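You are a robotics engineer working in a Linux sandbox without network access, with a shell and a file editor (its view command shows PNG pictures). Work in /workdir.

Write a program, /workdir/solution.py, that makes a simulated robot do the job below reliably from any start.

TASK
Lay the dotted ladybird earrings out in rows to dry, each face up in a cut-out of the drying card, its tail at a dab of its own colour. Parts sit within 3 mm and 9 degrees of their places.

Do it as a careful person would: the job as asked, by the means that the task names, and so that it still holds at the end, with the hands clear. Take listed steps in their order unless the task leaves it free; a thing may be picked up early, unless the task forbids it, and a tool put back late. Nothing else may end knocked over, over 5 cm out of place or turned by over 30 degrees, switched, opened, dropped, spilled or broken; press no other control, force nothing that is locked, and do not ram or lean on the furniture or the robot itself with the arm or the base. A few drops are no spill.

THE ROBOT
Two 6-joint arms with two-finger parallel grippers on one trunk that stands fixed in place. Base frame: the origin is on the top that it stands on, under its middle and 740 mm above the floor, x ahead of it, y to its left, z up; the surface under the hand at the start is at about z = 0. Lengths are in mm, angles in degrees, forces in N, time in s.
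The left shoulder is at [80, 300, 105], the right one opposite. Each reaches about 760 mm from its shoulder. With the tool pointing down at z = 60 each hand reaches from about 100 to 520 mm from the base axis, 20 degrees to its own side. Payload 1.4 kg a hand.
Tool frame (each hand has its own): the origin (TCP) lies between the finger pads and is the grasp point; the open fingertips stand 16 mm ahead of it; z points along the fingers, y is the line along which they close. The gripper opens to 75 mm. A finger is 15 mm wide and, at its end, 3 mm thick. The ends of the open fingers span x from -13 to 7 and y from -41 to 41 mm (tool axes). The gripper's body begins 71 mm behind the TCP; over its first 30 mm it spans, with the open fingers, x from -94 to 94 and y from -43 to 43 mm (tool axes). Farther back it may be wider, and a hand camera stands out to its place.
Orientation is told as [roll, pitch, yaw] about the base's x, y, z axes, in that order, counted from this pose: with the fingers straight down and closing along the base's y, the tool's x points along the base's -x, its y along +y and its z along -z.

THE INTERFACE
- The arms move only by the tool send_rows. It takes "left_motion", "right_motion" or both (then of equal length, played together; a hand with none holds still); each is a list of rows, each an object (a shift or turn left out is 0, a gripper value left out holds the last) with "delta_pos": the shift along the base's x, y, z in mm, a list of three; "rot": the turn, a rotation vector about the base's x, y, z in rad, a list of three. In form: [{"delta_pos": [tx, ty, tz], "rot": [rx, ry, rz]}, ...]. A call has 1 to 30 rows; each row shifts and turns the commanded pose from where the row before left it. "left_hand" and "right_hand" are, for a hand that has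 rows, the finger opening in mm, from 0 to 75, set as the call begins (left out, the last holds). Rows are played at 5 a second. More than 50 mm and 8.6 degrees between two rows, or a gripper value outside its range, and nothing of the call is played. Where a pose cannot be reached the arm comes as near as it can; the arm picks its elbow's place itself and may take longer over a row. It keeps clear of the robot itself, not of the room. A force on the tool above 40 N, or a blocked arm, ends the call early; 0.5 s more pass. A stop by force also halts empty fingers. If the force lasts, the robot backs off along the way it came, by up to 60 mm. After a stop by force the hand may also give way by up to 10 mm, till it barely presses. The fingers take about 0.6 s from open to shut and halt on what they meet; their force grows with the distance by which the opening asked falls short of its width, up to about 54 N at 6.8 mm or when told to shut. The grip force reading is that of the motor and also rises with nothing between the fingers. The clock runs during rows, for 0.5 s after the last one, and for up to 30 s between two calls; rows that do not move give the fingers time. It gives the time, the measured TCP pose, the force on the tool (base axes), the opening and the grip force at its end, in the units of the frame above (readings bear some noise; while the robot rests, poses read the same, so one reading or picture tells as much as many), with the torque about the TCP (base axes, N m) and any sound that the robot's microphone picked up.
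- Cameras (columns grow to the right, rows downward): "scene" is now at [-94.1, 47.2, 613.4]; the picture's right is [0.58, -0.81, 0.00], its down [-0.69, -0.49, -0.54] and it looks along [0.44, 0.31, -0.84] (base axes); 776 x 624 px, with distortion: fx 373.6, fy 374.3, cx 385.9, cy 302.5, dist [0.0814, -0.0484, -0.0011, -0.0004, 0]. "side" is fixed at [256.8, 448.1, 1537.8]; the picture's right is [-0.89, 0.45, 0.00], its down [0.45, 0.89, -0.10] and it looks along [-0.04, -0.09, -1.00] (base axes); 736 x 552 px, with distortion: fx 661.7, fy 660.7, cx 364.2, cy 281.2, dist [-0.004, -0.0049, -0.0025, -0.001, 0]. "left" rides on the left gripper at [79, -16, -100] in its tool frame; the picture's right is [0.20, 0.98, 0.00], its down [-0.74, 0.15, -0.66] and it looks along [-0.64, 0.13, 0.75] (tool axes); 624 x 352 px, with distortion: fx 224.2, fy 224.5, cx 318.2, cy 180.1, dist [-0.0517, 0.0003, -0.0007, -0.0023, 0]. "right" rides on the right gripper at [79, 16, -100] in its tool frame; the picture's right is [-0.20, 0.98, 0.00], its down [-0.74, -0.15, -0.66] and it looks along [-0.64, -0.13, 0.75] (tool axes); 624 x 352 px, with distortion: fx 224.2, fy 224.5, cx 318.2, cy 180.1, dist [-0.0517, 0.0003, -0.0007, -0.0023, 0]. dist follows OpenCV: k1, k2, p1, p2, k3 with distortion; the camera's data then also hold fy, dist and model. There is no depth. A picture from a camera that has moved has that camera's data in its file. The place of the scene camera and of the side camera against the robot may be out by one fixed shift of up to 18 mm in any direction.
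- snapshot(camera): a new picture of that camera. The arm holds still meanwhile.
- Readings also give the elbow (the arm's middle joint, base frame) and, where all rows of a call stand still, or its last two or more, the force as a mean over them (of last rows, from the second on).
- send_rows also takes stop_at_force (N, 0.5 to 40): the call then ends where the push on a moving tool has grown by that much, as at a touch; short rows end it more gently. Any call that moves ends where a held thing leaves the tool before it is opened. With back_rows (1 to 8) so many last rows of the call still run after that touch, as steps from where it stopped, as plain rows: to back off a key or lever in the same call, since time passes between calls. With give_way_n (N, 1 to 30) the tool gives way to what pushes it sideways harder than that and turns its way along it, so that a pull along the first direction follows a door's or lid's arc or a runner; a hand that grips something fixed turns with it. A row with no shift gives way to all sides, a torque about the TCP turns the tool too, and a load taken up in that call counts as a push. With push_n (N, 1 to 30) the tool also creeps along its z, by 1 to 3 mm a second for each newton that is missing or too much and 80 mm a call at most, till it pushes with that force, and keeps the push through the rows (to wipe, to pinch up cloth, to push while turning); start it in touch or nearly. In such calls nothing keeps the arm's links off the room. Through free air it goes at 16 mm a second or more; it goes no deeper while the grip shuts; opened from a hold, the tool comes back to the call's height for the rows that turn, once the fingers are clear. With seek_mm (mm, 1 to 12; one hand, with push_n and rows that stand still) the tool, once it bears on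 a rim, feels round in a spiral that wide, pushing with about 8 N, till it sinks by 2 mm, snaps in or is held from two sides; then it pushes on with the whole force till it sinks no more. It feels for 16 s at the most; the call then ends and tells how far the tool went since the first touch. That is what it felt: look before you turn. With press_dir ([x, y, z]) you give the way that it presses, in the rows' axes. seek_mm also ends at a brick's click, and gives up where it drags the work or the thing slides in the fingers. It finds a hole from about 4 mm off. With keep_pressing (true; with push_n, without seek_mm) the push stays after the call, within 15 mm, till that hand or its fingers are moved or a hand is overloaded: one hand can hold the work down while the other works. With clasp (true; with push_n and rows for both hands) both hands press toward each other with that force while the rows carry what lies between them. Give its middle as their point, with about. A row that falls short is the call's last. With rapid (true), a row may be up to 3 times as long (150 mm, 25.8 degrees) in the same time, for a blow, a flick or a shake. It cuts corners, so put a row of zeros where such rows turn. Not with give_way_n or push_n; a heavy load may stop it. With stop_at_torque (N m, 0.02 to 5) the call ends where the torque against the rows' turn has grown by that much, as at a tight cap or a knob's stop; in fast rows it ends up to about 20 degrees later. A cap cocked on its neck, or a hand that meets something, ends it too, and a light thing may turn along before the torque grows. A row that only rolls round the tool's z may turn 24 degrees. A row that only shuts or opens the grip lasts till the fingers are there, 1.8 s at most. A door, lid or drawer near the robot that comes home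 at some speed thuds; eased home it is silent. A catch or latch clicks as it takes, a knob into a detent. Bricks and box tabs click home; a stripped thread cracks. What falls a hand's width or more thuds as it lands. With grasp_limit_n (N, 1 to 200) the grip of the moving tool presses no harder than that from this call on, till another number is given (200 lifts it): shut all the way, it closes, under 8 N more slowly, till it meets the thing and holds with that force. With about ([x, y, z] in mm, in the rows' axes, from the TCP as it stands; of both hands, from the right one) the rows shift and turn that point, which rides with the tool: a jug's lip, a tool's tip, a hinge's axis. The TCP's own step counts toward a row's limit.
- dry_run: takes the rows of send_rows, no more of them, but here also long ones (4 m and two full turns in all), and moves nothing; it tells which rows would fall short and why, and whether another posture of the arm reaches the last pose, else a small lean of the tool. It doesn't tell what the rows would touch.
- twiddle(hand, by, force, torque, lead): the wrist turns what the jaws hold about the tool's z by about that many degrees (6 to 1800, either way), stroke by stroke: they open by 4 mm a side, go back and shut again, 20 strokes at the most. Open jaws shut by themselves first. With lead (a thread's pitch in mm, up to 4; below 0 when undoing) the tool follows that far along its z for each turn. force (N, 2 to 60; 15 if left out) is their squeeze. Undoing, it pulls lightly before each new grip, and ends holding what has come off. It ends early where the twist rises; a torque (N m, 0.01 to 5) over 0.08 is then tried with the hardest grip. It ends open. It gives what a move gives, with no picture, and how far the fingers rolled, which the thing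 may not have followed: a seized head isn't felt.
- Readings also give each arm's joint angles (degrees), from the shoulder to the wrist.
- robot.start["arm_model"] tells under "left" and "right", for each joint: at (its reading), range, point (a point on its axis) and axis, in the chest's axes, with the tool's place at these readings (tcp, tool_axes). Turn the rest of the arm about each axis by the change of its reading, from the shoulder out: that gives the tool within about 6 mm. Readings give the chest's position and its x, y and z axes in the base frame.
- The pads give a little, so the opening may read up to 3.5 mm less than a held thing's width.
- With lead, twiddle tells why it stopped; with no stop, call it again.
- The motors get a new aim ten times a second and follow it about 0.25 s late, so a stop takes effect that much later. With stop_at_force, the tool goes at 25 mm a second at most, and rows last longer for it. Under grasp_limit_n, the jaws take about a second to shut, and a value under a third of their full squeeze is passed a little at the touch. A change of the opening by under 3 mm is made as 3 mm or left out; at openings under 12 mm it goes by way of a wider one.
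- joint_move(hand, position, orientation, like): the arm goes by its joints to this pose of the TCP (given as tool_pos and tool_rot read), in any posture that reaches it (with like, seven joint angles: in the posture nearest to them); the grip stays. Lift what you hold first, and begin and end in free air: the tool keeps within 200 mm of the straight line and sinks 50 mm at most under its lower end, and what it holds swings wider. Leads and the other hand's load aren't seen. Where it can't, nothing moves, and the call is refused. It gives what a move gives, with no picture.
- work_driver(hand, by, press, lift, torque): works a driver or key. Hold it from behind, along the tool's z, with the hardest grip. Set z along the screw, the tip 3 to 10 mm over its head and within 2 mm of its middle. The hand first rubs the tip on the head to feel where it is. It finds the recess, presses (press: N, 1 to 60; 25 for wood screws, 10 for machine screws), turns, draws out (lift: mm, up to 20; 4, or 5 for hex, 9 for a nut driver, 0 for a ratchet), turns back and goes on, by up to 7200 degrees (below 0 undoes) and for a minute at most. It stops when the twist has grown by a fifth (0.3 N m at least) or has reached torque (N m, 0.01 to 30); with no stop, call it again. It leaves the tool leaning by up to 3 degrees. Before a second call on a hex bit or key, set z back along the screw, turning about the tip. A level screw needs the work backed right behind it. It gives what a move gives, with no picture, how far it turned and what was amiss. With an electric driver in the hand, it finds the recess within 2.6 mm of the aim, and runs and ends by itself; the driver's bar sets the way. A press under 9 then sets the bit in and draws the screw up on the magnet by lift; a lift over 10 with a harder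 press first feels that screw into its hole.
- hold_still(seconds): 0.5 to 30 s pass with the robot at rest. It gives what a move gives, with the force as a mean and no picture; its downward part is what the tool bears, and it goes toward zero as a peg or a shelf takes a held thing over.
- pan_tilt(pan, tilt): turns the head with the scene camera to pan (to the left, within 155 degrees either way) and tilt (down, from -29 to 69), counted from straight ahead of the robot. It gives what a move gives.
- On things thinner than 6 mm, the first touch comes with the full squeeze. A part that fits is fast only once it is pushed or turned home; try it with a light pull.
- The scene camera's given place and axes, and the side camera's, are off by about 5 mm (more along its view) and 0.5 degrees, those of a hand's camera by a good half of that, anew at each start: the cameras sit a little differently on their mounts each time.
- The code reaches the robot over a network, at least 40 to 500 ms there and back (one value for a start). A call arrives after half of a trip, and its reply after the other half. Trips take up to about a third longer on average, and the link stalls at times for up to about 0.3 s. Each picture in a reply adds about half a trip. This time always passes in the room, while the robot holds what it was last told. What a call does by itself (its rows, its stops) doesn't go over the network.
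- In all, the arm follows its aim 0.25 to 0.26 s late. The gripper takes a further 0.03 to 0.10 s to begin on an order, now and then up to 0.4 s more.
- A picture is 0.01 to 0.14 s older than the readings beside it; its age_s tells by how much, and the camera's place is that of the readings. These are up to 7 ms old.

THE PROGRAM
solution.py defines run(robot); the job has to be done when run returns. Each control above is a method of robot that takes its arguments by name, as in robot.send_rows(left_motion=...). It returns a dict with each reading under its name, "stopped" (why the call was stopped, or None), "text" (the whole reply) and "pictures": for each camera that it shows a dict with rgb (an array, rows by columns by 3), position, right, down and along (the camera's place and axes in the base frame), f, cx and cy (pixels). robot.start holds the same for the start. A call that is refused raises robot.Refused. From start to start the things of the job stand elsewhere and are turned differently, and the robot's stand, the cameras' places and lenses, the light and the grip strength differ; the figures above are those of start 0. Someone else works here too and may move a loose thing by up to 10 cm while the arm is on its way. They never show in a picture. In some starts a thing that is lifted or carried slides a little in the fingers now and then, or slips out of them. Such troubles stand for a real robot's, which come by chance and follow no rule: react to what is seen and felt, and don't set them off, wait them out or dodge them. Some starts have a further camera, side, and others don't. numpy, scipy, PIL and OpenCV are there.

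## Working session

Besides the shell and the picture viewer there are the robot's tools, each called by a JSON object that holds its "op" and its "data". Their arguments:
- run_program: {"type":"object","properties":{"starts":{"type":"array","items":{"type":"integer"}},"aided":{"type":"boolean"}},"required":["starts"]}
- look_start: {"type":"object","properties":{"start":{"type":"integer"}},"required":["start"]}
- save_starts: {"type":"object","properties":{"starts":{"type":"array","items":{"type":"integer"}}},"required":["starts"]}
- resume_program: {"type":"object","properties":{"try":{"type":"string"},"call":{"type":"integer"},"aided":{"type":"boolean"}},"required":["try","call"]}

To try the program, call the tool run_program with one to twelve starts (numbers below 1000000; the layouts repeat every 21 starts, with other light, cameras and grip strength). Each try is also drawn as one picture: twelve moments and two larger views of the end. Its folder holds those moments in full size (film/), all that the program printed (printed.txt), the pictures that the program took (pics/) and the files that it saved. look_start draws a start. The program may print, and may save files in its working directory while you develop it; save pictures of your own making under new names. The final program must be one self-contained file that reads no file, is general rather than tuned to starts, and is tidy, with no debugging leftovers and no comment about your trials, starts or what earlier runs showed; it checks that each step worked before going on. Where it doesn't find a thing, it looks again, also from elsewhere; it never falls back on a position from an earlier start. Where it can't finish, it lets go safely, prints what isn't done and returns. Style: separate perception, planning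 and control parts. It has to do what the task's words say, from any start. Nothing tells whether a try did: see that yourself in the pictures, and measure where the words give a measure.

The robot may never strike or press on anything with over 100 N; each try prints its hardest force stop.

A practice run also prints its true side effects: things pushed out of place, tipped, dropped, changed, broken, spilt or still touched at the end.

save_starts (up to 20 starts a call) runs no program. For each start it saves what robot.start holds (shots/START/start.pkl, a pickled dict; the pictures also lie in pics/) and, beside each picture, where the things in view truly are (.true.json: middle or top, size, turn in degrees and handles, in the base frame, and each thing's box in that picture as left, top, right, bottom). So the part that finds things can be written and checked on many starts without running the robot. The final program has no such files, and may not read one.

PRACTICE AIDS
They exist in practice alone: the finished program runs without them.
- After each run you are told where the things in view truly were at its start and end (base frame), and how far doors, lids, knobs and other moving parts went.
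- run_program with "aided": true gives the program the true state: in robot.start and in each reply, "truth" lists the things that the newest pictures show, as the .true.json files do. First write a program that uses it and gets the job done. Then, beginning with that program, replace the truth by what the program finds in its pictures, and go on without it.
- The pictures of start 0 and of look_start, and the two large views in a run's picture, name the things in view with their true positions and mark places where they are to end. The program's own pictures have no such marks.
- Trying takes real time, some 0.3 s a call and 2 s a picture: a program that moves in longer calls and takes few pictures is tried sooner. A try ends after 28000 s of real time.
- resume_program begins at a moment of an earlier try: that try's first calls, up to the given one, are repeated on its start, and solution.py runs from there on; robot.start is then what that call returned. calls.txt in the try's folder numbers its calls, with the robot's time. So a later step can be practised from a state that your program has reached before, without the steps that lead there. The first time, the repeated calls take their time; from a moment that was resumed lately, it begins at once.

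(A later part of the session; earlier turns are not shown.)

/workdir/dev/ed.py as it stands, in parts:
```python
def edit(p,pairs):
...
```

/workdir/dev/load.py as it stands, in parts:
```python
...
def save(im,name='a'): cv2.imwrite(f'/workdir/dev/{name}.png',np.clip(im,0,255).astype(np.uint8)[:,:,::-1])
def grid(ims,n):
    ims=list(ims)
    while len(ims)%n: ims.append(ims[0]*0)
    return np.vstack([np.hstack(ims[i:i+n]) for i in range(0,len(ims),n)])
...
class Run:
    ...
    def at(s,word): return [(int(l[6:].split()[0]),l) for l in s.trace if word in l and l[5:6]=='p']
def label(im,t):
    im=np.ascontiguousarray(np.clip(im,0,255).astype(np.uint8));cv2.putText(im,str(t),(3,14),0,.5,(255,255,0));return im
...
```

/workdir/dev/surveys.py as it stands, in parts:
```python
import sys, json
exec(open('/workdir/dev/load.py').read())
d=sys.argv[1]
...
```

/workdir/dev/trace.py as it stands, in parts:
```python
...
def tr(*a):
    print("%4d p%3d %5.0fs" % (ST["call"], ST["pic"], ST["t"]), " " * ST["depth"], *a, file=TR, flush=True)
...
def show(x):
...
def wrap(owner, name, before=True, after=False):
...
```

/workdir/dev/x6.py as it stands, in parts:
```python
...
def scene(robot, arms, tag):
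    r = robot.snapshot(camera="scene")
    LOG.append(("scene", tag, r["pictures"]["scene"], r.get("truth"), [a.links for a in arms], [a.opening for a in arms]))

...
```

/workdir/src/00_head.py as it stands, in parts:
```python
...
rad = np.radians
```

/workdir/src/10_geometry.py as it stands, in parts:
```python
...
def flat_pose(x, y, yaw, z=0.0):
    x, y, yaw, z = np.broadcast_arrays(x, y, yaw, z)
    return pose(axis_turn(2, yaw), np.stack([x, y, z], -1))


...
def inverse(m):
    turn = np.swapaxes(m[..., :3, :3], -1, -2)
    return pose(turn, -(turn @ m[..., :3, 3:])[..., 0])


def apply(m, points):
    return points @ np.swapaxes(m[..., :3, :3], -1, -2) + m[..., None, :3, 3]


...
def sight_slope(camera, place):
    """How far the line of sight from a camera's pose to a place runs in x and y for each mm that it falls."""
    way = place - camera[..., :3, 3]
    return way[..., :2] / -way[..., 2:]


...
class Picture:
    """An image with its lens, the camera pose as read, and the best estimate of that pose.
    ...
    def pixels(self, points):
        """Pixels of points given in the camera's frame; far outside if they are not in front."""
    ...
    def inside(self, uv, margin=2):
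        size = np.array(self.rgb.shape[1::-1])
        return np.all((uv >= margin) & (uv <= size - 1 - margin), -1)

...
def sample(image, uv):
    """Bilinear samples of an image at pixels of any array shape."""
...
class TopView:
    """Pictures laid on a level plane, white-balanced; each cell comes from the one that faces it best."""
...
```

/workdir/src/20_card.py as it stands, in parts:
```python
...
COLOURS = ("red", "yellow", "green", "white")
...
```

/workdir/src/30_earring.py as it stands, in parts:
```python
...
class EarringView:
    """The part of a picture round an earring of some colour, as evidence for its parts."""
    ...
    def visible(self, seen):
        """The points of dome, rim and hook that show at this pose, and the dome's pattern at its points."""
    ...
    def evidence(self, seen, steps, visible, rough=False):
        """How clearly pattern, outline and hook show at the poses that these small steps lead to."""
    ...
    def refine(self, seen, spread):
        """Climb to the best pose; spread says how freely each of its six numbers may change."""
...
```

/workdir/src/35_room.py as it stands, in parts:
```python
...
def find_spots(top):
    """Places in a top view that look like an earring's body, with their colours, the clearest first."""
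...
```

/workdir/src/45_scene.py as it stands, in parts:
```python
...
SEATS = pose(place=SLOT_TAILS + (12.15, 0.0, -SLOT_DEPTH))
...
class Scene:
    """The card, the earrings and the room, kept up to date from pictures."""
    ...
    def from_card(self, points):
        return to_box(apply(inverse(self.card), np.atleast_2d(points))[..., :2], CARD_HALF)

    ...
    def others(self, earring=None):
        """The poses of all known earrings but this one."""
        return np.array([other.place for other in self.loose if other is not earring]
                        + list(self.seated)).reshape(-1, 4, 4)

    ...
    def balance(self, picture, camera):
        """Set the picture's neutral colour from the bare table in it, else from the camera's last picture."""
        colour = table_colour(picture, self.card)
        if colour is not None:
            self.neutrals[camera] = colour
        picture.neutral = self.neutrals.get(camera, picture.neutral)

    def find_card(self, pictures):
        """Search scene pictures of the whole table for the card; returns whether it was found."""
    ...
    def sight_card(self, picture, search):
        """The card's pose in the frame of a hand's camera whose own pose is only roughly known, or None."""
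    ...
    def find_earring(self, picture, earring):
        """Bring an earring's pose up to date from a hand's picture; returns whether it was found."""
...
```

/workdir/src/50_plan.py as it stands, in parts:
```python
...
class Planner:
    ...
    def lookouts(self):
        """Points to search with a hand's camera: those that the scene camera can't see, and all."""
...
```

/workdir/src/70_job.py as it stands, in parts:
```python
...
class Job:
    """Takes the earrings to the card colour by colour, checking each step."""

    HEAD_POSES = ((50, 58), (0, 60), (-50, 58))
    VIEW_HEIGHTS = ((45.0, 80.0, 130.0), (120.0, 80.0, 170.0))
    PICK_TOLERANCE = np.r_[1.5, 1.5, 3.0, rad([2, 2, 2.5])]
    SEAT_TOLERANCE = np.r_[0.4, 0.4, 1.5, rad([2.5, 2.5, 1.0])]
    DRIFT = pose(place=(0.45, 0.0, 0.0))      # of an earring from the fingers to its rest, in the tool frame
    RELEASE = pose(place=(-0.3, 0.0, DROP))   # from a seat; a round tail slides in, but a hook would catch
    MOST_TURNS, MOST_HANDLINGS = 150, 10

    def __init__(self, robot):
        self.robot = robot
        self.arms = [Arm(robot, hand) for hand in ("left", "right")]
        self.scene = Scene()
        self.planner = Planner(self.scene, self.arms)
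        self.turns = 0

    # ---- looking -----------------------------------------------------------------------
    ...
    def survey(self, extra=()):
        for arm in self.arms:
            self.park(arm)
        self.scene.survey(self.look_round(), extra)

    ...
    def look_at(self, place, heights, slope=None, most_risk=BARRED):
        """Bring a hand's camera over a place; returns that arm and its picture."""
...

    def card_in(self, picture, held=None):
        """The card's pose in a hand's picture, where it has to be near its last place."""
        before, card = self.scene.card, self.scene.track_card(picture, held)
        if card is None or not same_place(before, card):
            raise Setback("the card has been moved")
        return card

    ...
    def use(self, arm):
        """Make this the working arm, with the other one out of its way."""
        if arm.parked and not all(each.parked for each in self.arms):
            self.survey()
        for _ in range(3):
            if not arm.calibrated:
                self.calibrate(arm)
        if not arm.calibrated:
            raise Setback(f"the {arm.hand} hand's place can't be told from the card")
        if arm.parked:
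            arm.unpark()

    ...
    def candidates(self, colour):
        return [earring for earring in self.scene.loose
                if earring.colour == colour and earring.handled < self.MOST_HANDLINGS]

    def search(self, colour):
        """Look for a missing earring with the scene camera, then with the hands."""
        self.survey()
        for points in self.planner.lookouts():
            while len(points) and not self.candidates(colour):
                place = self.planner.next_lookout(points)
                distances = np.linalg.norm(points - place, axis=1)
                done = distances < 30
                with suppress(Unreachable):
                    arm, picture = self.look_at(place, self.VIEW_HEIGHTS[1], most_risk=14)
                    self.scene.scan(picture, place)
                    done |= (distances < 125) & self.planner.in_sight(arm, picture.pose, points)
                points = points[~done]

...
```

```bash
cd /workdir; cat > dev/z206.py <<'E'
exec(open('/workdir/dev/load.py').read())
d='036_start206'; P=np.array([[278,-99,5.]])
T=[]
for n in (119,147,150,154,200,203,310,316,363,397,433):
    f=glob.glob(f'/workdir/runs/{d}/pics/{n:03d}_*.png')[0]
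    data=json.load(open(f[:-4]+'.json'));data['rgb']=cv2.imread(f)[:,:,::-1];p=Picture(data)
    p.hidden=lambda pts: np.zeros(len(pts),bool)
    p.neutral=np.float32([205,198,188])
    top=TopView([p],P[0,:2],(45.,45.),2.0,5.)
    sp=[s for s in find_spots(top) if s[1]==COLOURS.index('red')]
    if not sp: print(n,'no spot'); continue
    place=min(sp,key=lambda s:np.linalg.norm(s[0][:2]-P[0,:2]))[0]
    seen=inverse(p.pose)@flat_pose(*place[:2],0,0)
    v=EarringView(p,seen,COLOURS.index('red'))
    fits=[v.refine(s,(5,5,0,0,0,rad(20))) for s in v.search(seen,6,rad(np.arange(0,360,6)))]
    fit=max(fits,key=lambda f:f.score)
    ev=v.evidence(fit.seen,np.zeros((1,6)),v.visible(fit.seen))[0]
    sl=sight_slope(p.pose,place)
    print(n,place,ev,fit.score,sl,np.linalg.norm(seen[:3,3]))
    c=apply(fit.seen,np.array([[9,0,3.]]));at=p.pixels(c)[0];r=36*p.focal[0]/c[0,2];k=130/r
    M=np.array([[k,0,130-k*at[0]],[0,k,130-k*at[1]]])
    T.append(label(cv2.warpAffine(p.rgb,M,(260,260),flags=cv2.INTER_CUBIC),''))
    cv2.putText(T[-1],f'{n} {fit.pattern:.2f} {fit.score:.2f}',(3,16),0,.55,(0,0,255),2)
save(grid(T,6))
E
python3 dev/z206.py; grep -n "def sight_slope" -A6 src/*.py; grep -n "false_spots" src/*.py dev/trace.py
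```

```text
119 [ 283. -130.    5.] [0.32 0.9  0.04] 0.7052787173694772 [-0.02 -0.72] 233.42401333196207
147 [ 301. -124.    5.] [0.57 0.49 0.06] 0.792832753428921 [ 1.09 -0.15] 272.2735756550753
150 [ 301. -122.    5.] [0.62 1.02 0.05] 1.0516677009478332 [ 0.71 -0.05] 319.9956718457298
154 [ 291. -110.    5.] [0.56 0.8  0.06] 0.9062649249614717 [0.   0.03] 189.8017123210431
200 [ 289. -110.    5.] [0.53 0.24 0.11] 0.6851523359077385 [0.02 0.04] 189.06054585766964
203 [ 295. -112.    5.] [0.48 0.21 0.09] 0.6146495664073854 [0.02 0.01] 258.54117660442404
310 [ 301. -128.    5.] [0.53 0.76 0.08] 0.880049009918525 [ 0.76 -0.64] 357.7531690984721
316 [ 303. -124.    5.] [0.46 0.73 0.2 ] 0.8507104581850248 [ 0.6  -0.57] 331.7191131062544
363 [ 295. -114.    5.] [0.39 0.63 0.03] 0.6566711068223718 [ 0.09 -0.2 ] 266.55372816751225
397 [ 287. -128.    5.] [0.47 0.37 0.05] 0.6425888843600934 [ 0.05 -0.44] 290.06638895259823
433 [ 291. -110.    5.] [0.41 0.11 0.06] 0.4861370217305019 [-0.16  0.09] 278.86661686189694
src/10_geometry.py:68:def sight_slope(camera, place):
src/10_geometry.py-69-    """How far the line of sight from a camera's pose to a place runs in x and y for each mm that it falls."""
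src/10_geometry.py-70-    way = place - camera[..., :3, 3]
src/10_geometry.py-71-    return way[..., :2] / -way[..., 2:]
src/10_geometry.py-72-
src/10_geometry.py-73-
src/10_geometry.py-74-def levelled(m, z):
src/45_scene.py:31:        self.loose, self.false_spots, self.neutrals = [], [], {}
src/45_scene.py:102:            listed = np.array([*self.others(), *self.false_spots]).reshape(-1, 4, 4)
src/70_job.py:81:        self.scene.false_spots.append(earring.place)
```

View /workdir/dev/a.png

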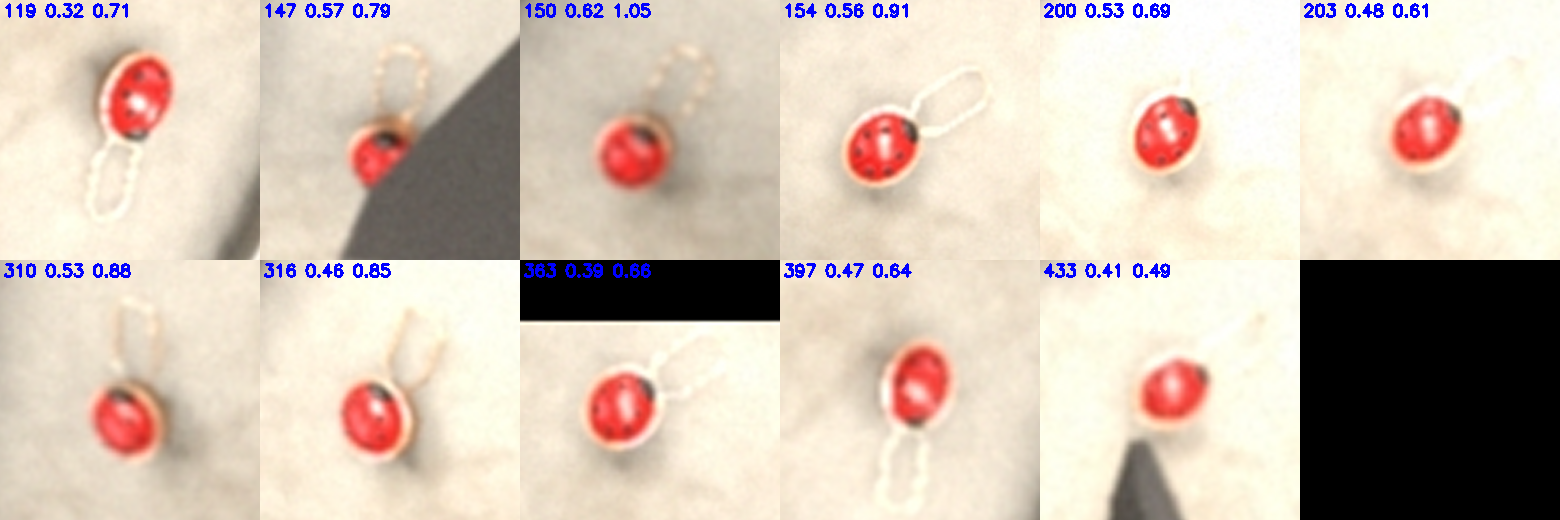

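```bash
cd /workdir; cp -r src dev/old/src_v12; cp solution.py dev/old/solution_v12.py; cat dev/ed.py; grep -n "BARRED =" src/*.py; grep -n "class Picture" -A45 src/10_geometry.py src/15_hand.py | head -80; grep -n "def hand_cover" -A22 src/*.py; grep -n "def look" -A12 src/60_control.py; cat dev/trace.py | head -90
```

```text
def edit(p,pairs):
    p='/workdir/src/'+p;s=open(p).read()
    for a,b in pairs:
        if isinstance(a,tuple):
            i=s.index(a[0]);j=s.index(a[1],i) if a[1] else len(s);s=s[:i]+b+s[j:]
        else:
            assert s.count(a)==1,(p,a,s.count(a));s=s.replace(a,b)
    open(p,'w').write(s)
src/50_plan.py:11:BARRED = 1000.0               # the cost from which a posture may not be used
src/10_geometry.py:95:class Picture:
src/10_geometry.py-96-    """An image with its lens, the camera pose as read, and the best estimate of that pose.
src/10_geometry.py-97-
src/10_geometry.py-98-    neutral is the bare table's colour in it; hidden tells which points of the camera's frame
src/10_geometry.py-99-    lie behind the robot.
src/10_geometry.py-100-    """
src/10_geometry.py-101-
src/10_geometry.py-102-    def __init__(self, data):
src/10_geometry.py-103-        self.rgb = np.asarray(data["rgb"], np.float32)
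src/10_geometry.py-104-        self.focal = np.array([data["f"], data.get("fy", data["f"])], float)
src/10_geometry.py-105-        self.centre = np.array([data["cx"], data["cy"]], float)
src/10_geometry.py-106-        self.dist = np.array(data.get("dist", np.zeros(5)), float)
src/10_geometry.py-107-        axes = np.array([data["right"], data["down"], data["along"]], float).T
src/10_geometry.py-108-        self.read_pose = pose(Rotation.from_matrix(axes).as_matrix(), data["position"])
src/10_geometry.py-109-        self.pose = self.read_pose
src/10_geometry.py-110-        self.neutral = np.median(self.rgb.reshape(-1, 3), 0)
src/10_geometry.py-111-        self.hidden = lambda points: np.zeros(points.shape[:-1], bool)
src/10_geometry.py-112-
src/10_geometry.py-113-    def pixels(self, points):
src/10_geometry.py-114-        """Pixels of points given in the camera's frame; far outside if they are not in front."""
src/10_geometry.py-115-        depth = np.maximum(points[..., 2], 1e-3)
src/10_geometry.py-116-        x, y = points[..., 0] / depth, points[..., 1] / depth
src/10_geometry.py-117-        k1, k2, p1, p2, k3 = self.dist
src/10_geometry.py-118-        r2 = x * x + y * y
src/10_geometry.py-119-        gain = 1 + r2 * (k1 + r2 * (k2 + r2 * k3))
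src/10_geometry.py-120-        uv = np.stack([x * gain + 2 * p1 * x * y + p2 * (r2 + 2 * x * x),
src/10_geometry.py-121-                       y * gain + p1 * (r2 + 2 * y * y) + 2 * p2 * x * y], -1)
src/10_geometry.py-122-        widest = 1.35 * np.linalg.norm(self.centre / self.focal)
src/10_geometry.py-123-        return np.where((r2 < widest ** 2)[..., None], uv * self.focal + self.centre, -1e4)
src/10_geometry.py-124-
src/10_geometry.py-125-    def inside(self, uv, margin=2):
src/10_geometry.py-126-        size = np.array(self.rgb.shape[1::-1])
src/10_geometry.py-127-        return np.all((uv >= margin) & (uv <= size - 1 - margin), -1)
src/10_geometry.py-128-
src/10_geometry.py-129-    def shows(self, points, margin=2):
src/10_geometry.py-130-        """Which points, given in the camera's frame, are in view."""
src/10_geometry.py-131-        clear = self.inside(self.pixels(points), margin)
src/10_geometry.py-132-        clear[clear] = ~self.hidden(points[clear])
src/10_geometry.py-133-        return clear
src/10_geometry.py-134-
src/10_geometry.py-135-
src/10_geometry.py-136-def sample(image, uv):
src/10_geometry.py-137-    """Bilinear samples of an image at pixels of any array shape."""
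src/10_geometry.py-138-    flat = np.asarray(uv, np.float32).reshape(-1, 2)
src/10_geometry.py-139-    layers = image[None] if image.ndim == 2 else np.moveaxis(image, -1, 0)
src/10_geometry.py-140-    values = [ndimage.map_coordinates(layer, flat.T[::-1], order=1, mode="nearest")
src/15_hand.py:16:def hand_cover(mount, opening, margin=1.0):
src/15_hand.py-17-    """A test of which points, given in the camera's frame, the hand hides."""
src/15_hand.py-18-    eye, x = mount[:3, 3], np.linspace(7.0, -35.0, 15)
src/15_hand.py-19-
src/15_hand.py-20-    def hidden(points):
src/15_hand.py-21-        way = apply(mount, points) - eye
src/15_hand.py-22-        part = (x - eye[0]) / np.minimum(way[..., :1], -1e-3)
src/15_hand.py-23-        y, z = np.abs(eye[1] + part * way[..., 1:2]), eye[2] + part * way[..., 2:]
src/15_hand.py-24-        far, _, thickness = finger_section(z)
src/15_hand.py-25-        depth = y - opening / 2 - FINGER_GAP
src/15_hand.py-26-        finger = (z < TIP_DEPTH + margin) & (x > far - margin) & (depth > -margin) & (depth < thickness + margin)
src/15_hand.py-27-        body = (z < FINGER[0, 0] + 2) & (y < 65)
src/15_hand.py-28-        return ((finger | body) & (part < 1)).any(-1)
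src/15_hand.py-29-
src/15_hand.py-30-    return hidden
src/15_hand.py-31-
src/15_hand.py-32-
src/15_hand.py-33-def finger_outline(opening):
src/15_hand.py-34-    """Points on the outline of the wide-open fingers, and the way out of the finger at each."""
src/15_hand.py-35-    z = np.arange(-11.0, 15.1, 1.5)
src/15_hand.py-36-    far, near, thickness = finger_section(z)
src/15_hand.py-37-    points, ways = [], []
src/15_hand.py-38-    for side in (-1, 1):
62:    def look(self):
63-        """A picture from the hand's camera, with its true pose."""
64-        picture = Picture(self.robot.snapshot(camera=self.hand)["pictures"][self.hand])
65-        self.read = self.kinematics.joints(picture.read_pose @ inverse(self.model.read_mount))
66-        picture.pose = self.tool @ self.model.mount
67-        picture.hidden = hand_cover(self.model.mount, self.opening)
68-        return picture
69-
70-    def rows(self, commands):
71-        """The rows that lead on through these commands, and the tool pose at which they end.
72-
73-        The robot rounds each row, so they are rounded here and each makes up for the one before.
74-        """


# ---- development only ----
import pickle, time, traceback
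np.set_printoptions(suppress=True, linewidth=190, precision=2)
LOG, TR, T0, ST = [], open("trace.txt", "w"), time.time(), dict(call=0, pic=0, t=0, depth=0, truth=None, job=None)
KK = np.array([1, 1, 1, 57.3, 57.3, 57.3])
def tr(*a):
    print("%4d p%3d %5.0fs" % (ST["call"], ST["pic"], ST["t"]), " " * ST["depth"], *a, file=TR, flush=True)
def fp(m): return "(%.0f %.0f %.0f %.0f°)" % (*m[:3, 3], np.degrees(yaw_of(m)))
def show(x):
    if isinstance(x, Arm): return x.hand
    if isinstance(x, Earring): return "%s%s%s h%d" % (COLOURS[x.colour], fp(x.place), "c" * x.checked, x.handled)
    if isinstance(x, EarringFit): return "fit p%.2f s%.2f c%d" % (x.pattern, x.score, x.colour)
    if isinstance(x, Transfer):
        m = x.grasp[:3, :3] @ TOOL_DOWN
        return "T[%s %s(%.0f,%.0f) cost %.1f slot %s spot %s]" % (x.arm.hand, "DRAG" if x.dragged else "g", np.degrees(np.arctan2(-m[0, 1], m[1, 1])), np.degrees(np.arctan2(-m[2, 0], m[2, 2])), x.cost, x.slot, x.spot is not None and fp(x.spot))
    if isinstance(x, np.ndarray) and x.shape == (4, 4): return fp(x)
    if isinstance(x, Picture): return "pic"
    if isinstance(x, float): return "%.2f" % x
    if isinstance(x, Exception): return repr(x)
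    if isinstance(x, (list, tuple)) and len(x) < 6: return "[" + ",".join(show(y) for y in x) + "]"
    return str(x)[:60] if not callable(x) else "fn"
def wrap(owner, name, before=True, after=False):
    f = getattr(owner, name) if owner else globals()[name]
    def g(*a, **k):
        args = a[1:] if owner else a
        if before: tr(name, *map(show, args))
        ST["depth"] += 1; t = time.process_time()
        try: r = f(*a, **k)
        except Exception as e:
            tr("!", name, repr(e)); raise
        finally: ST["depth"] -= 1
        if after: tr(name, "->", show(r), "%.1fs" % (time.process_time() - t))
        return r
    if owner: setattr(owner, name, g)
    else: globals()[name] = g
for n in "survey inspect pick drag seat put_down empty_hand search check_card calibrate lay_out look_round".split(): wrap(Job, n)
wrap(Planner, "transfer", False, True)
_is = Scene.is_seated
def is_(self, p, card, slot):
    r = _is(self, p, card, slot); tr("is_seated ->", r, "slot", slot, "par %.2f %.2f" % self.parallax(slot), np.array(self.sightings[slot][-1:])); return r
Scene.is_seated = is_
_scan = Scene.scan
def scan(self, p, place):
    n = len(self.loose); _scan(self, p, place); tr("scan", place.round(), [show(e) for e in self.loose[n:]])
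Scene.scan = scan
_fe = Scene.find_earring
def fe(self, p, e):
    t = time.process_time(); r = _fe(self, p, e); tr("find_earring ->", r, show(e), "%.1fs" % (time.process_time() - t)); return r
Scene.find_earring = fe
_settle = Arm.settle
def settle(self, aim, tol, tries):
    ms = []
    def aim2():
        grip, goal = aim(); ms.append(self.miss(self.links, grip, goal)); return grip, goal
    try: return _settle(self, aim2, tol, tries)
    finally:
        LOG.append(("settle", ST["call"], ms))
        if ms: tr("settle", len(ms) - 1, ms[0] * KK, ms[-1] * KK)
Arm.settle = settle
_held = fit_held
def fit_held(p, mount, held, colour):
    r = _held(p, mount, held, colour); d = None if r is None else pose_step(inverse(held) @ r) * KK
    LOG.append(("held", ST["pic"], held, r))
    if d is None or abs(d[:2]).max() > .6 or abs(d[5]) > 2: tr("held change", d)
    return r
_cal = ArmModel.calibrate
def cal(self, views, card, tips=None):
    r = _cal(self, views, card, tips)
    if tips is not None: tr("cal", r, (self.numbers - self.USUAL) / self.SPREAD); LOG.append(("cal", ST["pic"], views, card, tips, self.numbers))
    return r
ArmModel.calibrate = cal
_sv = Scene.survey
def sv(self, pics, extra):
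    _sv(self, pics, extra); tr("card", fp(self.card), "dabs", "".join("rygw?"[d] for d in self.dabs), "walls", np.array(self.room.walls), "loose", len(self.loose), " ".join("%s%.0f,%.0f" % ("rygw"[e.colour], *e.place[:2, 3]) for e in self.loose))
Scene.survey = sv
_bal = Scene.balance
def bal(self, p, cam):
    _bal(self, p, cam); job = ST["job"]
    LOG.append(("pic", ST["pic"], dict(call=ST["call"], cam=cam, pose=p.pose, read_pose=p.read_pose, neutral=p.neutral, focal=p.focal, centre=p.centre, dist=p.dist, card=self.card, filled=self.filled.copy(), votes=self.votes.copy(), head=self.head.numbers,
        loose=[(e.place, e.colour, e.checked, e.handled) for e in self.loose], truth=ST["truth"],
        arms=[dict(read=a.read, command=a.command, numbers=a.model.numbers, held=a.held, opening=a.opening, parked=a.parked, calibrated=a.calibrated) for a in job.arms])))
Scene.balance = bal
_init = Job.__init__
def init(self, robot): ST["job"] = self; _init(self, robot)
Job.__init__ = init
CAP = 1400
class Proxy:
    def __init__(self, robot): self.robot, self.start, self.Refused = robot, robot.start, robot.Refused; ST["truth"] = robot.start.get("truth")
```

```bash
cd /workdir; python3 - <<'E'
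exec(open('dev/ed.py').read())
edit('45_scene.py',[("listed = np.array([*self.others(), *self.false_spots]).reshape(-1, 4, 4)",
                     "listed = np.array([*self.others(), *(spot.place for spot in self.false_spots)]).reshape(-1, 4, 4)")])
edit('70_job.py',[("self.scene.false_spots.append(earring.place)","self.scene.false_spots.append(earring)"),
("    PICK_TOLERANCE =","    SIDE_SLOPES = np.array([(0.6, 0.0), (-0.3, 0.5), (-0.3, -0.5)])\n    PICK_TOLERANCE ="),
("    MOST_TURNS, MOST_HANDLINGS = 150, 10\n","    MOST_TURNS, MOST_HANDLINGS, MOST_SEARCH_RISK = 150, 10, 14\n"),
('''    def card_in(self, picture, held=None):''','''    def look_again(self, spot):
        """Look at a struck-off spot from the sides, as glare can hide a hook, and list it if it is an earring."""
        for slope in self.SIDE_SLOPES:
            with suppress(Unreachable):
                _, picture = self.look_at(spot.place[:3, 3], self.VIEW_HEIGHTS[0], slope, self.MOST_SEARCH_RISK)
                if self.scene.find_earring(picture, spot):
                    self.scene.false_spots.remove(spot)
                    self.scene.loose.append(spot)
                    return

    def card_in(self, picture, held=None):'''),
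('''        self.survey()
        for points in self.planner.lookouts():''','''        self.survey()
        for spot in self.scene.false_spots[::-1]:
            if spot.colour == colour and not self.candidates(colour):
                self.look_again(spot)
        for points in self.planner.lookouts():'''),
("self.VIEW_HEIGHTS[1], most_risk=14)","self.VIEW_HEIGHTS[1], most_risk=self.MOST_SEARCH_RISK)"),
])
E
sed -n 90,140p dev/trace.py; cat dev/only_steep.py; cat dev/build.sh
cat > dev/slots.py <<'E'
import sys
exec(open('/workdir/dev/load.py').read())
run=sys.argv[1]; rows=[]
def load(f):
    data=json.load(open(f[:-4]+'.json'));data['rgb']=cv2.imread(f)[:,:,::-1];return Picture(data)
num=lambda f:int(f.split('/')[-1].split('_')[0])
def strip(s):
    fs=sorted(glob.glob(f'/workdir/runs/{run}_start{s}/pics/*.png'),key=num)
    sc=Scene(); S=[load(f) for f in fs if 'scene' in f][-3:]; first=[load(f) for f in fs if 'scene' in f][1:4]
    for group in (first,S):
        for p in group: sc.balance(p,'scene')
        sc.find_card(group)
    best=[(-1,None)]*16
    for f in [f for f in fs if 'left' in f or 'right' in f][-14:]:
        p=load(f); sc.balance(p,'h'); sc.filled[:]=True
        keep=sc.votes.copy(); seen=sc.sight_card(p,True); sc.votes=keep
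        if seen is None: continue
        for k in range(16):
            u,v=np.meshgrid(np.linspace(-17,17,96),np.linspace(-27,38,184))
            pts=apply(seen@SEATS[k],np.stack([v,u,np.full_like(u,4.)],-1).reshape(-1,3)); uv=p.pixels(pts)
            if not p.inside(uv).all(): continue
            im=sample(p.rgb,uv).reshape(184,96,3); eye=inverse(seen@SEATS[k])[:3,3]
            card=(im[...,0]>1.25*im[...,2])&(im[...,0]>60)
            edge=np.r_[card[:,2],card[:,-3]].mean()
            q=eye[2]/np.linalg.norm(eye)**2*edge**6
            if q>best[k][0]: best[k]=(q,im)
    T=[np.zeros((184,96,3)) if im is None else im for _,im in best]
    return label(cv2.resize(np.hstack(T).astype('f'),None,fx=1,fy=.7,interpolation=cv2.INTER_AREA),s)
from multiprocessing import Pool
with Pool(4) as P: rows=P.map(strip,[int(s) for s in sys.argv[2:]])
save(np.vstack(rows))
E
time python3 dev/slots.py 037 189 190 191 192 193 194 195 196 197 198 199 200
```

```text
    def __init__(self, robot): self.robot, self.start, self.Refused = robot, robot.start, robot.Refused; ST["truth"] = robot.start.get("truth")
    def __getattr__(self, name):
        def call(**k):
            if ST["call"] > CAP: raise KeyboardInterrupt("cap")
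            r = getattr(self.robot, name)(**k); ST["call"] += 1; ST["t"] = r.get("t", ST["t"])
            if r.get("pictures"): ST["pic"] += 1; ST["truth"] = r.get("truth")
            if r.get("stopped") or "out of reach" in r["text"] or "fall short" in r["text"]: tr("REPLY", name, r["text"] if name == "dry_run" else (r.get("stopped"), [l for l in r["text"].split("\n") if "force" in l or "reach" in l]))
            if name == "send_rows": LOG.append(("move", ST["call"], {a: b for a, b in r.items() if a not in ("text", "truth", "pictures")}, [a.command for a in ST["job"].arms]))
            if "sound" in r["text"] or "heard" in r["text"]: tr("SOUND", [l for l in r["text"].split("\n") if "sound" in l or "heard" in l])
            return r
        return call
_run = run
def run(robot):
    LOG.append(("start", robot.start))
    try: _run(Proxy(robot))
    except BaseException: tr(traceback.format_exc()); print(traceback.format_exc()[-400:] if ST["call"] <= CAP else "CAP")
    finally:
        pickle.dump(LOG, open("log.pkl", "wb")); t = open("trace.txt").read()
        print("calls", ST["call"], "pics", ST["pic"], "real %.0f s" % (time.time() - T0), "cpu %.0f" % time.process_time(), {k: t.count(" " + k + " ") for k in ("pick", "drag", "seat", "put_down", "empty_hand", "search", "calibrate")})


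# ---- development only: steep picks alone ----
_cd = Job.come_down
def cd(self, arm, place, grasp):
    r = _cd(self, arm, place, grasp); tr("come_down", fp(place), "felt %.1f" % r, "miss", arm.miss(arm.links, inverse(grasp), place)[:2]); return r
Job.come_down = cd
def pitch_of(t):
    m = t.grasp[:3, :3] @ TOOL_DOWN
    return np.degrees(np.arctan2(-m[2, 0], m[2, 2]))
def work(self):
    first = self.scene_picture(self.robot.start["pictures"]["scene"])
    for arm in self.arms:
        arm.glide(np.r_[arm.links[0], HOME[1:]], OPEN); arm.glide(HOME); arm.park()
    self.survey([first])
    self.attempt(self.use, min(self.arms, key=lambda arm: apart(pose(place=arm.kinematics.base), self.scene.card)))
    arm = next(a for a in self.arms if a.calibrated)
    far = sorted((e for e in self.scene.loose if 380 < np.linalg.norm(e.place[:2, 3] - arm.kinematics.base[:2]) < 620), key=lambda e: -np.linalg.norm(e.place[:2, 3] - arm.kinematics.base[:2]))
    plain, done = PICK_COSTS.copy(), 0
    steep = np.array([pitch_of(Transfer(arm, g, 0)) < -33 for g in GRASPS])
    for e in far[:9]:
        if done >= 4: break
        self.attempt(self.inspect, e, earring=e)
        if not e.checked: continue
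        for _ in range(2):
            costs = self.planner.pick_costs(e, e.place)[self.arms.index(arm)] + 1e4 * ~steep
            if costs.min() > 35: break
            grasp = GRASPS[costs.argmin()]; tr("transfer ->", show(Transfer(arm, grasp, costs.min())))
            try:
                self.use(arm)
                if not self.come_over(arm, e, grasp): continue
                self.pick(arm, e, grasp); done += 1
                print("held", show(e), "opening", arm.opening, pose_step(grasp @ arm.held)[:2])
                self.put_down(arm, e, e.place)
            except Setback as s:
                print("FAIL", show(e), repr(s)); done += 1
                if arm.held is not None: self.let_go(arm, e)
                self.rise(arm)
            break
Job.work = work
Job.report = lambda self: None
#!/bin/bash
# usage: build.sh [extra files]  -> solution.py
cd /workdir; cat src/[0-8]*.py "$@" > solution.py; python3 -m py_compile solution.py && wc -l solution.py
real	0m54.425s
user	1m43.311s
sys	0m1.320s
```

View /workdir/dev/a.png

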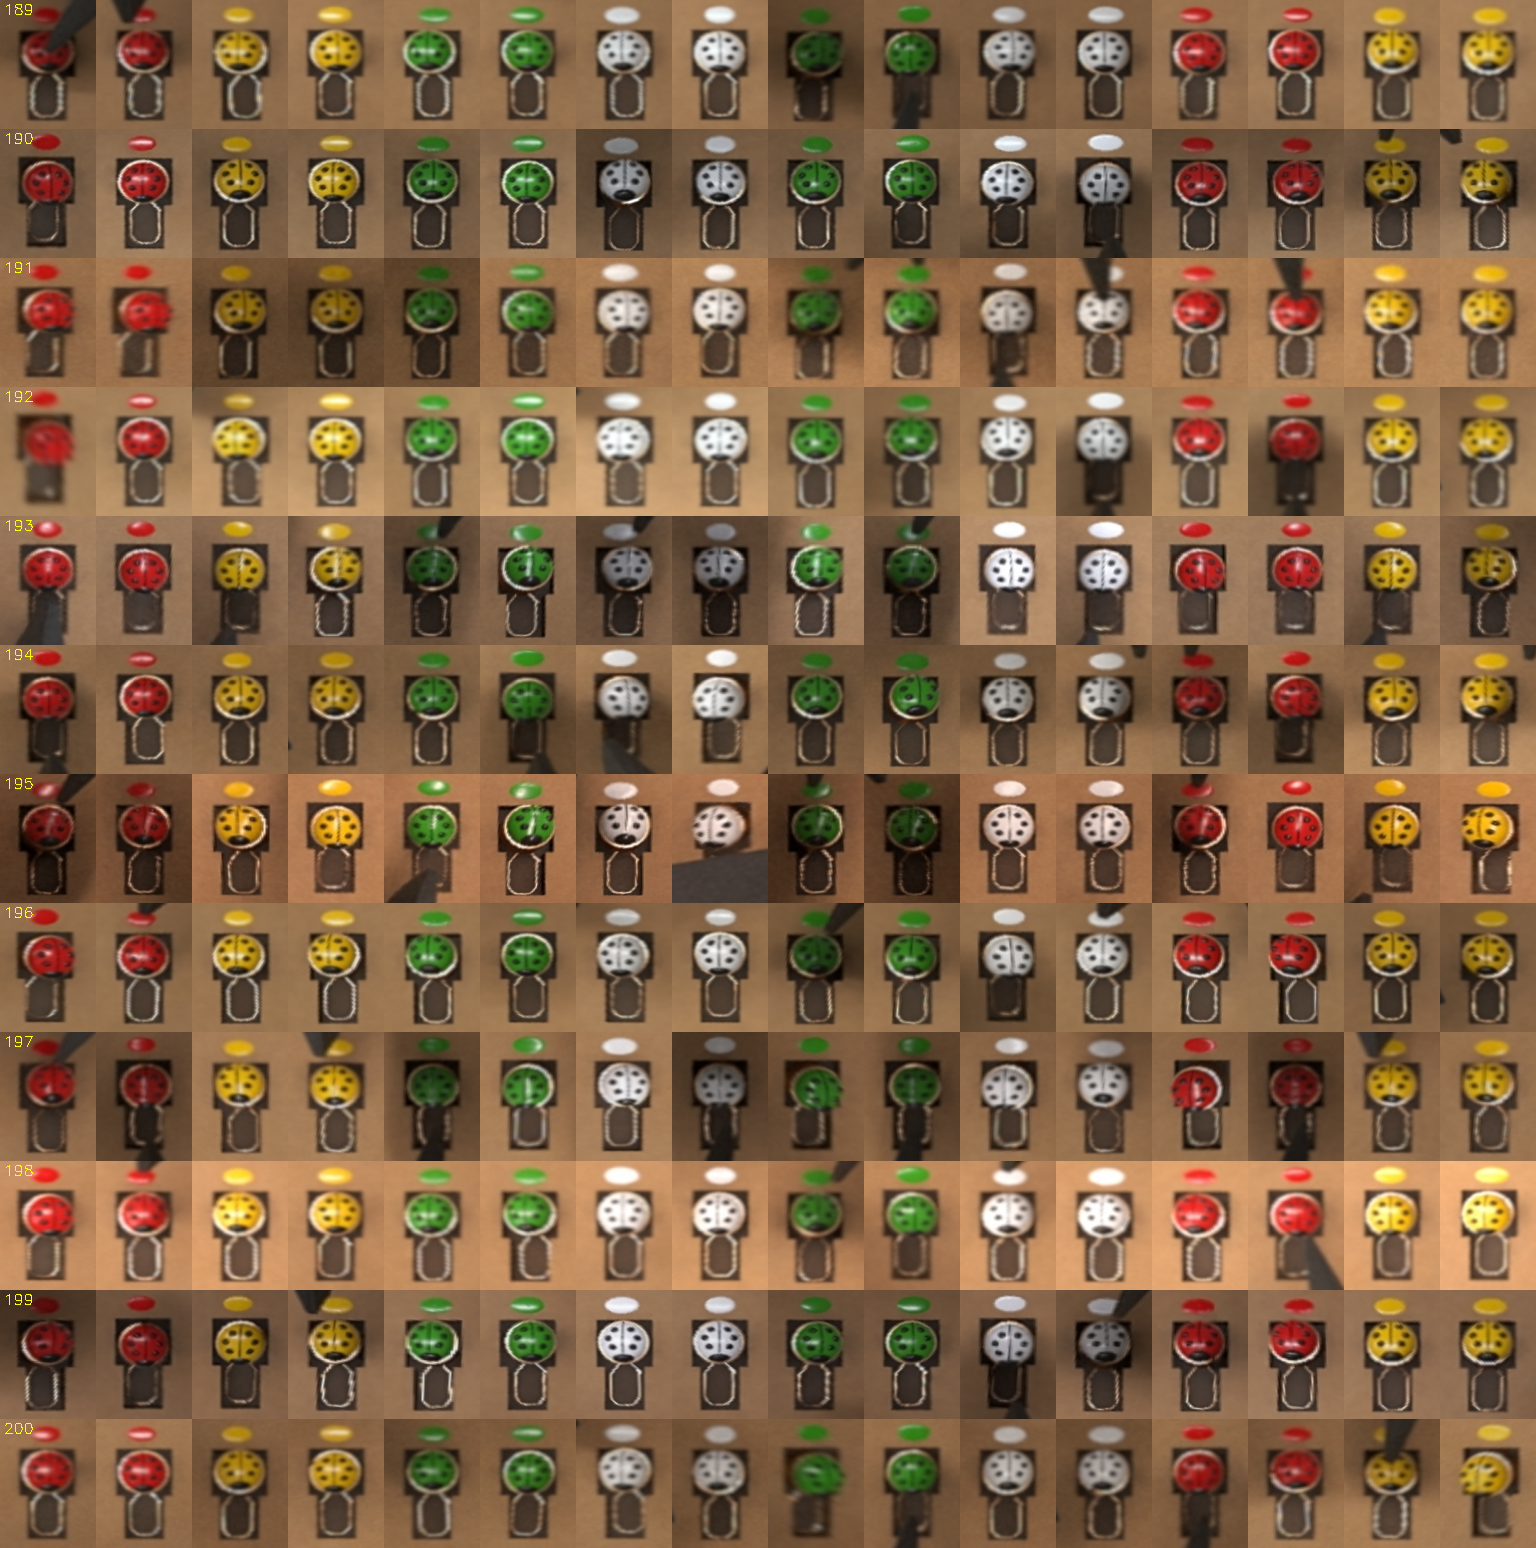

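```bash
cd /workdir; cat > dev/force_strike.py <<'E'


# ---- development only: the first inspection of some earrings fails ----
wrap(Job, "look_again")
_insp, STRUCK = Job.inspect, []
def insp(self, e):
    if e.handled == 0 and self.scene.from_card(e.place[:3, 3])[0] > 10 and STRUCK.count(e.colour) < (0, 1, 1, 2)[e.colour] and e not in SEEN:
        SEEN.append(e); STRUCK.append(e.colour); tr("FORCED strike", show(e))
        self.scene.loose.remove(e); self.scene.false_spots.append(e); return
    return _insp(self, e)
SEEN = []
Job.inspect = insp
E
dev/build.sh dev/trace.py dev/force_strike.py
```

```text
2362 solution.py
```

{"op": "run_program", "data": {"starts": [206,182], "aided": true}}

```text
start 206: the program ran to its end; ended at 1837 s after 953 calls; force stops 0; side effects: none; picture: runs/038_start206/film.png
truly, at the start (base frame, mm): drying card middle [215.0, 235.0, 6.0], turned 86.0 degrees; red ladybird earring middle [250.0, 4.0, 5.0], turned -22.0 degrees; red ladybird earring middle [166.0, -68.0, 5.0], turned -129.0 degrees; yellow ladybird earring middle [403.0, 553.0, 5.0], turned 30.0 degrees; yellow ladybird earring middle [305.0, 624.0, 5.0], turned 49.0 degrees; green ladybird earring middle [35.0, 89.0, 5.0], turned 28.0 degrees; green ladybird earring middle [292.0, 551.0, 5.0], turned -7.0 degrees; white ladybird earring middle [507.0, 25.0, 5.0], turned -72.0 degrees; white ladybird earring middle [363.0, 635.0, 5.0], turned 179.0 degrees; green ladybird earring middle [449.0, -40.0, 5.0], turned 153.0 degrees; green ladybird earring middle [99.0, 465.0, 5.0], turned -70.0 degrees; white ladybird earring middle [342.0, -41.0, 5.0], turned 151.0 degrees; white ladybird earring middle [368.0, 390.0, 5.0],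 turned -162.0 degrees; red ladybird earring middle [278.0, -99.0, 5.0], turned 103.0 degrees; red ladybird earring middle [347.0, 85.0, 5.0], turned -170.0 degrees; yellow ladybird earring middle [388.0, 487.0, 5.0], turned -108.0 degrees
truly, at the end (base frame, mm): drying card middle [215.0, 235.0, 6.0], turned 86.0 degrees; red ladybird earring middle [161.0, 148.0, 13.0], turned 85.0 degrees; red ladybird earring middle [248.0, 286.0, 13.0], turned 86.0 degrees; yellow ladybird earring middle [254.0, 359.0, 13.0], turned 86.0 degrees; yellow ladybird earring middle [166.0, 220.0, 13.0], turned 86.0 degrees; green ladybird earring middle [237.0, 107.0, 13.0], turned 86.0 degrees; green ladybird earring middle [239.0, 143.0, 13.0], turned 87.0 degrees; white ladybird earring middle [177.0, 364.0, 13.0], turned 87.0 degrees; white ladybird earring middle [244.0, 214.0, 13.0], turned 87.0 degrees; green ladybird earring middle [169.0, 256.0, 13.0], turned 85.0 degrees; green ladybird earring middle [172.0, 292.0, 13.0], turned 86.0 degrees; white ladybird earring middle [242.0, 180.0, 13.0], turned 86.0 degrees; white ladybird earring middle [173.0, 327.0, 13.0], turned 85.0 degrees; red ladybird earring middle [245.0, 250.0, 13.0], turned 86.0 degrees; red ladybird earring middle [159.0, 112.0, 13.0], turned 86.0 degrees; yellow ladybird earring middle [163.0, 184.0, 13.0], turned 86.0 degrees
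All earrings lie in their cut-outs.
calls 953 pics 272 real 1171 s cpu 105 {'pick': 20, 'drag': 1, 'seat': 16, 'put_down': 4, 'empty_hand': 0, 'search': 7, 'calibrate': 2}

start 182: the program ran to its end; ended at 1258 s after 852 calls; force stops 0; side effects: none; picture: runs/038_start182/film.png
truly, at the start (base frame, mm): drying card middle [270.0, 351.0, 6.0], turned -90.0 degrees; red ladybird earring middle [275.0, 141.0, 5.0], turned -153.0 degrees; red ladybird earring middle [24.0, 157.0, 5.0], turned -141.0 degrees; yellow ladybird earring middle [198.0, 769.0, 5.0], turned -142.0 degrees; yellow ladybird earring middle [145.0, 623.0, 5.0], turned 153.0 degrees; green ladybird earring middle [104.0, 176.0, 5.0], turned 79.0 degrees; green ladybird earring middle [293.0, 696.0, 5.0], turned -106.0 degrees; white ladybird earring middle [449.0, 129.0, 5.0], turned -68.0 degrees; white ladybird earring middle [510.0, 705.0, 5.0], turned -70.0 degrees; green ladybird earring middle [413.0, 21.0, 5.0], turned -118.0 degrees; green ladybird earring middle [68.0, 476.0, 5.0], turned -144.0 degrees; white ladybird earring middle [446.0, 84.0, 5.0], turned -94.0 degrees; white ladybird earring middle [231.0, 565.0, 5.0], turned -156.0 degrees; red ladybird earring middle [281.0, 43.0, 5.0], turned 154.0 degrees; red ladybird earring middle [358.0, 156.0, 5.0], turned -123.0 degrees; yellow ladybird earring middle [378.0, 599.0, 5.0], turned -148.0 degrees
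truly, at the end (base frame, mm): drying card middle [270.0, 351.0, 6.0], turned -90.0 degrees; red ladybird earring middle [239.0, 297.0, 13.0], turned -89.0 degrees; red ladybird earring middle [240.0, 333.0, 13.0], turned -89.0 degrees; yellow ladybird earring middle [318.0, 369.0, 13.0], turned -90.0 degrees; yellow ladybird earring middle [318.0, 405.0, 13.0], turned -91.0 degrees; green ladybird earring middle [240.0, 442.0, 13.0], turned -90.0 degrees; green ladybird earring middle [317.0, 333.0, 13.0], turned -90.0 degrees; white ladybird earring middle [319.0, 261.0, 13.0], turned -90.0 degrees; white ladybird earring middle [239.0, 369.0, 13.0], turned -90.0 degrees; green ladybird earring middle [317.0, 297.0, 13.0], turned -90.0 degrees; green ladybird earring middle [241.0, 478.0, 13.0], turned -91.0 degrees; white ladybird earring middle [242.0, 406.0, 15.0], turned -90.0 degrees; white ladybird earring middle [317.0, 225.0, 13.0], turned -90.0 degrees; red ladybird earring middle [318.0, 478.0, 13.0], turned -90.0 degrees; red ladybird earring middle [319.0, 441.0, 13.0], turned -90.0 degrees; yellow ladybird earring middle [239.0, 225.0, 13.0], turned -90.0 degrees
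All earrings lie in their cut-outs.
calls 852 pics 264 real 912 s cpu 67 {'pick': 20, 'drag': 0, 'seat': 18, 'put_down': 4, 'empty_hand': 1, 'search': 4, 'calibrate': 1}
```

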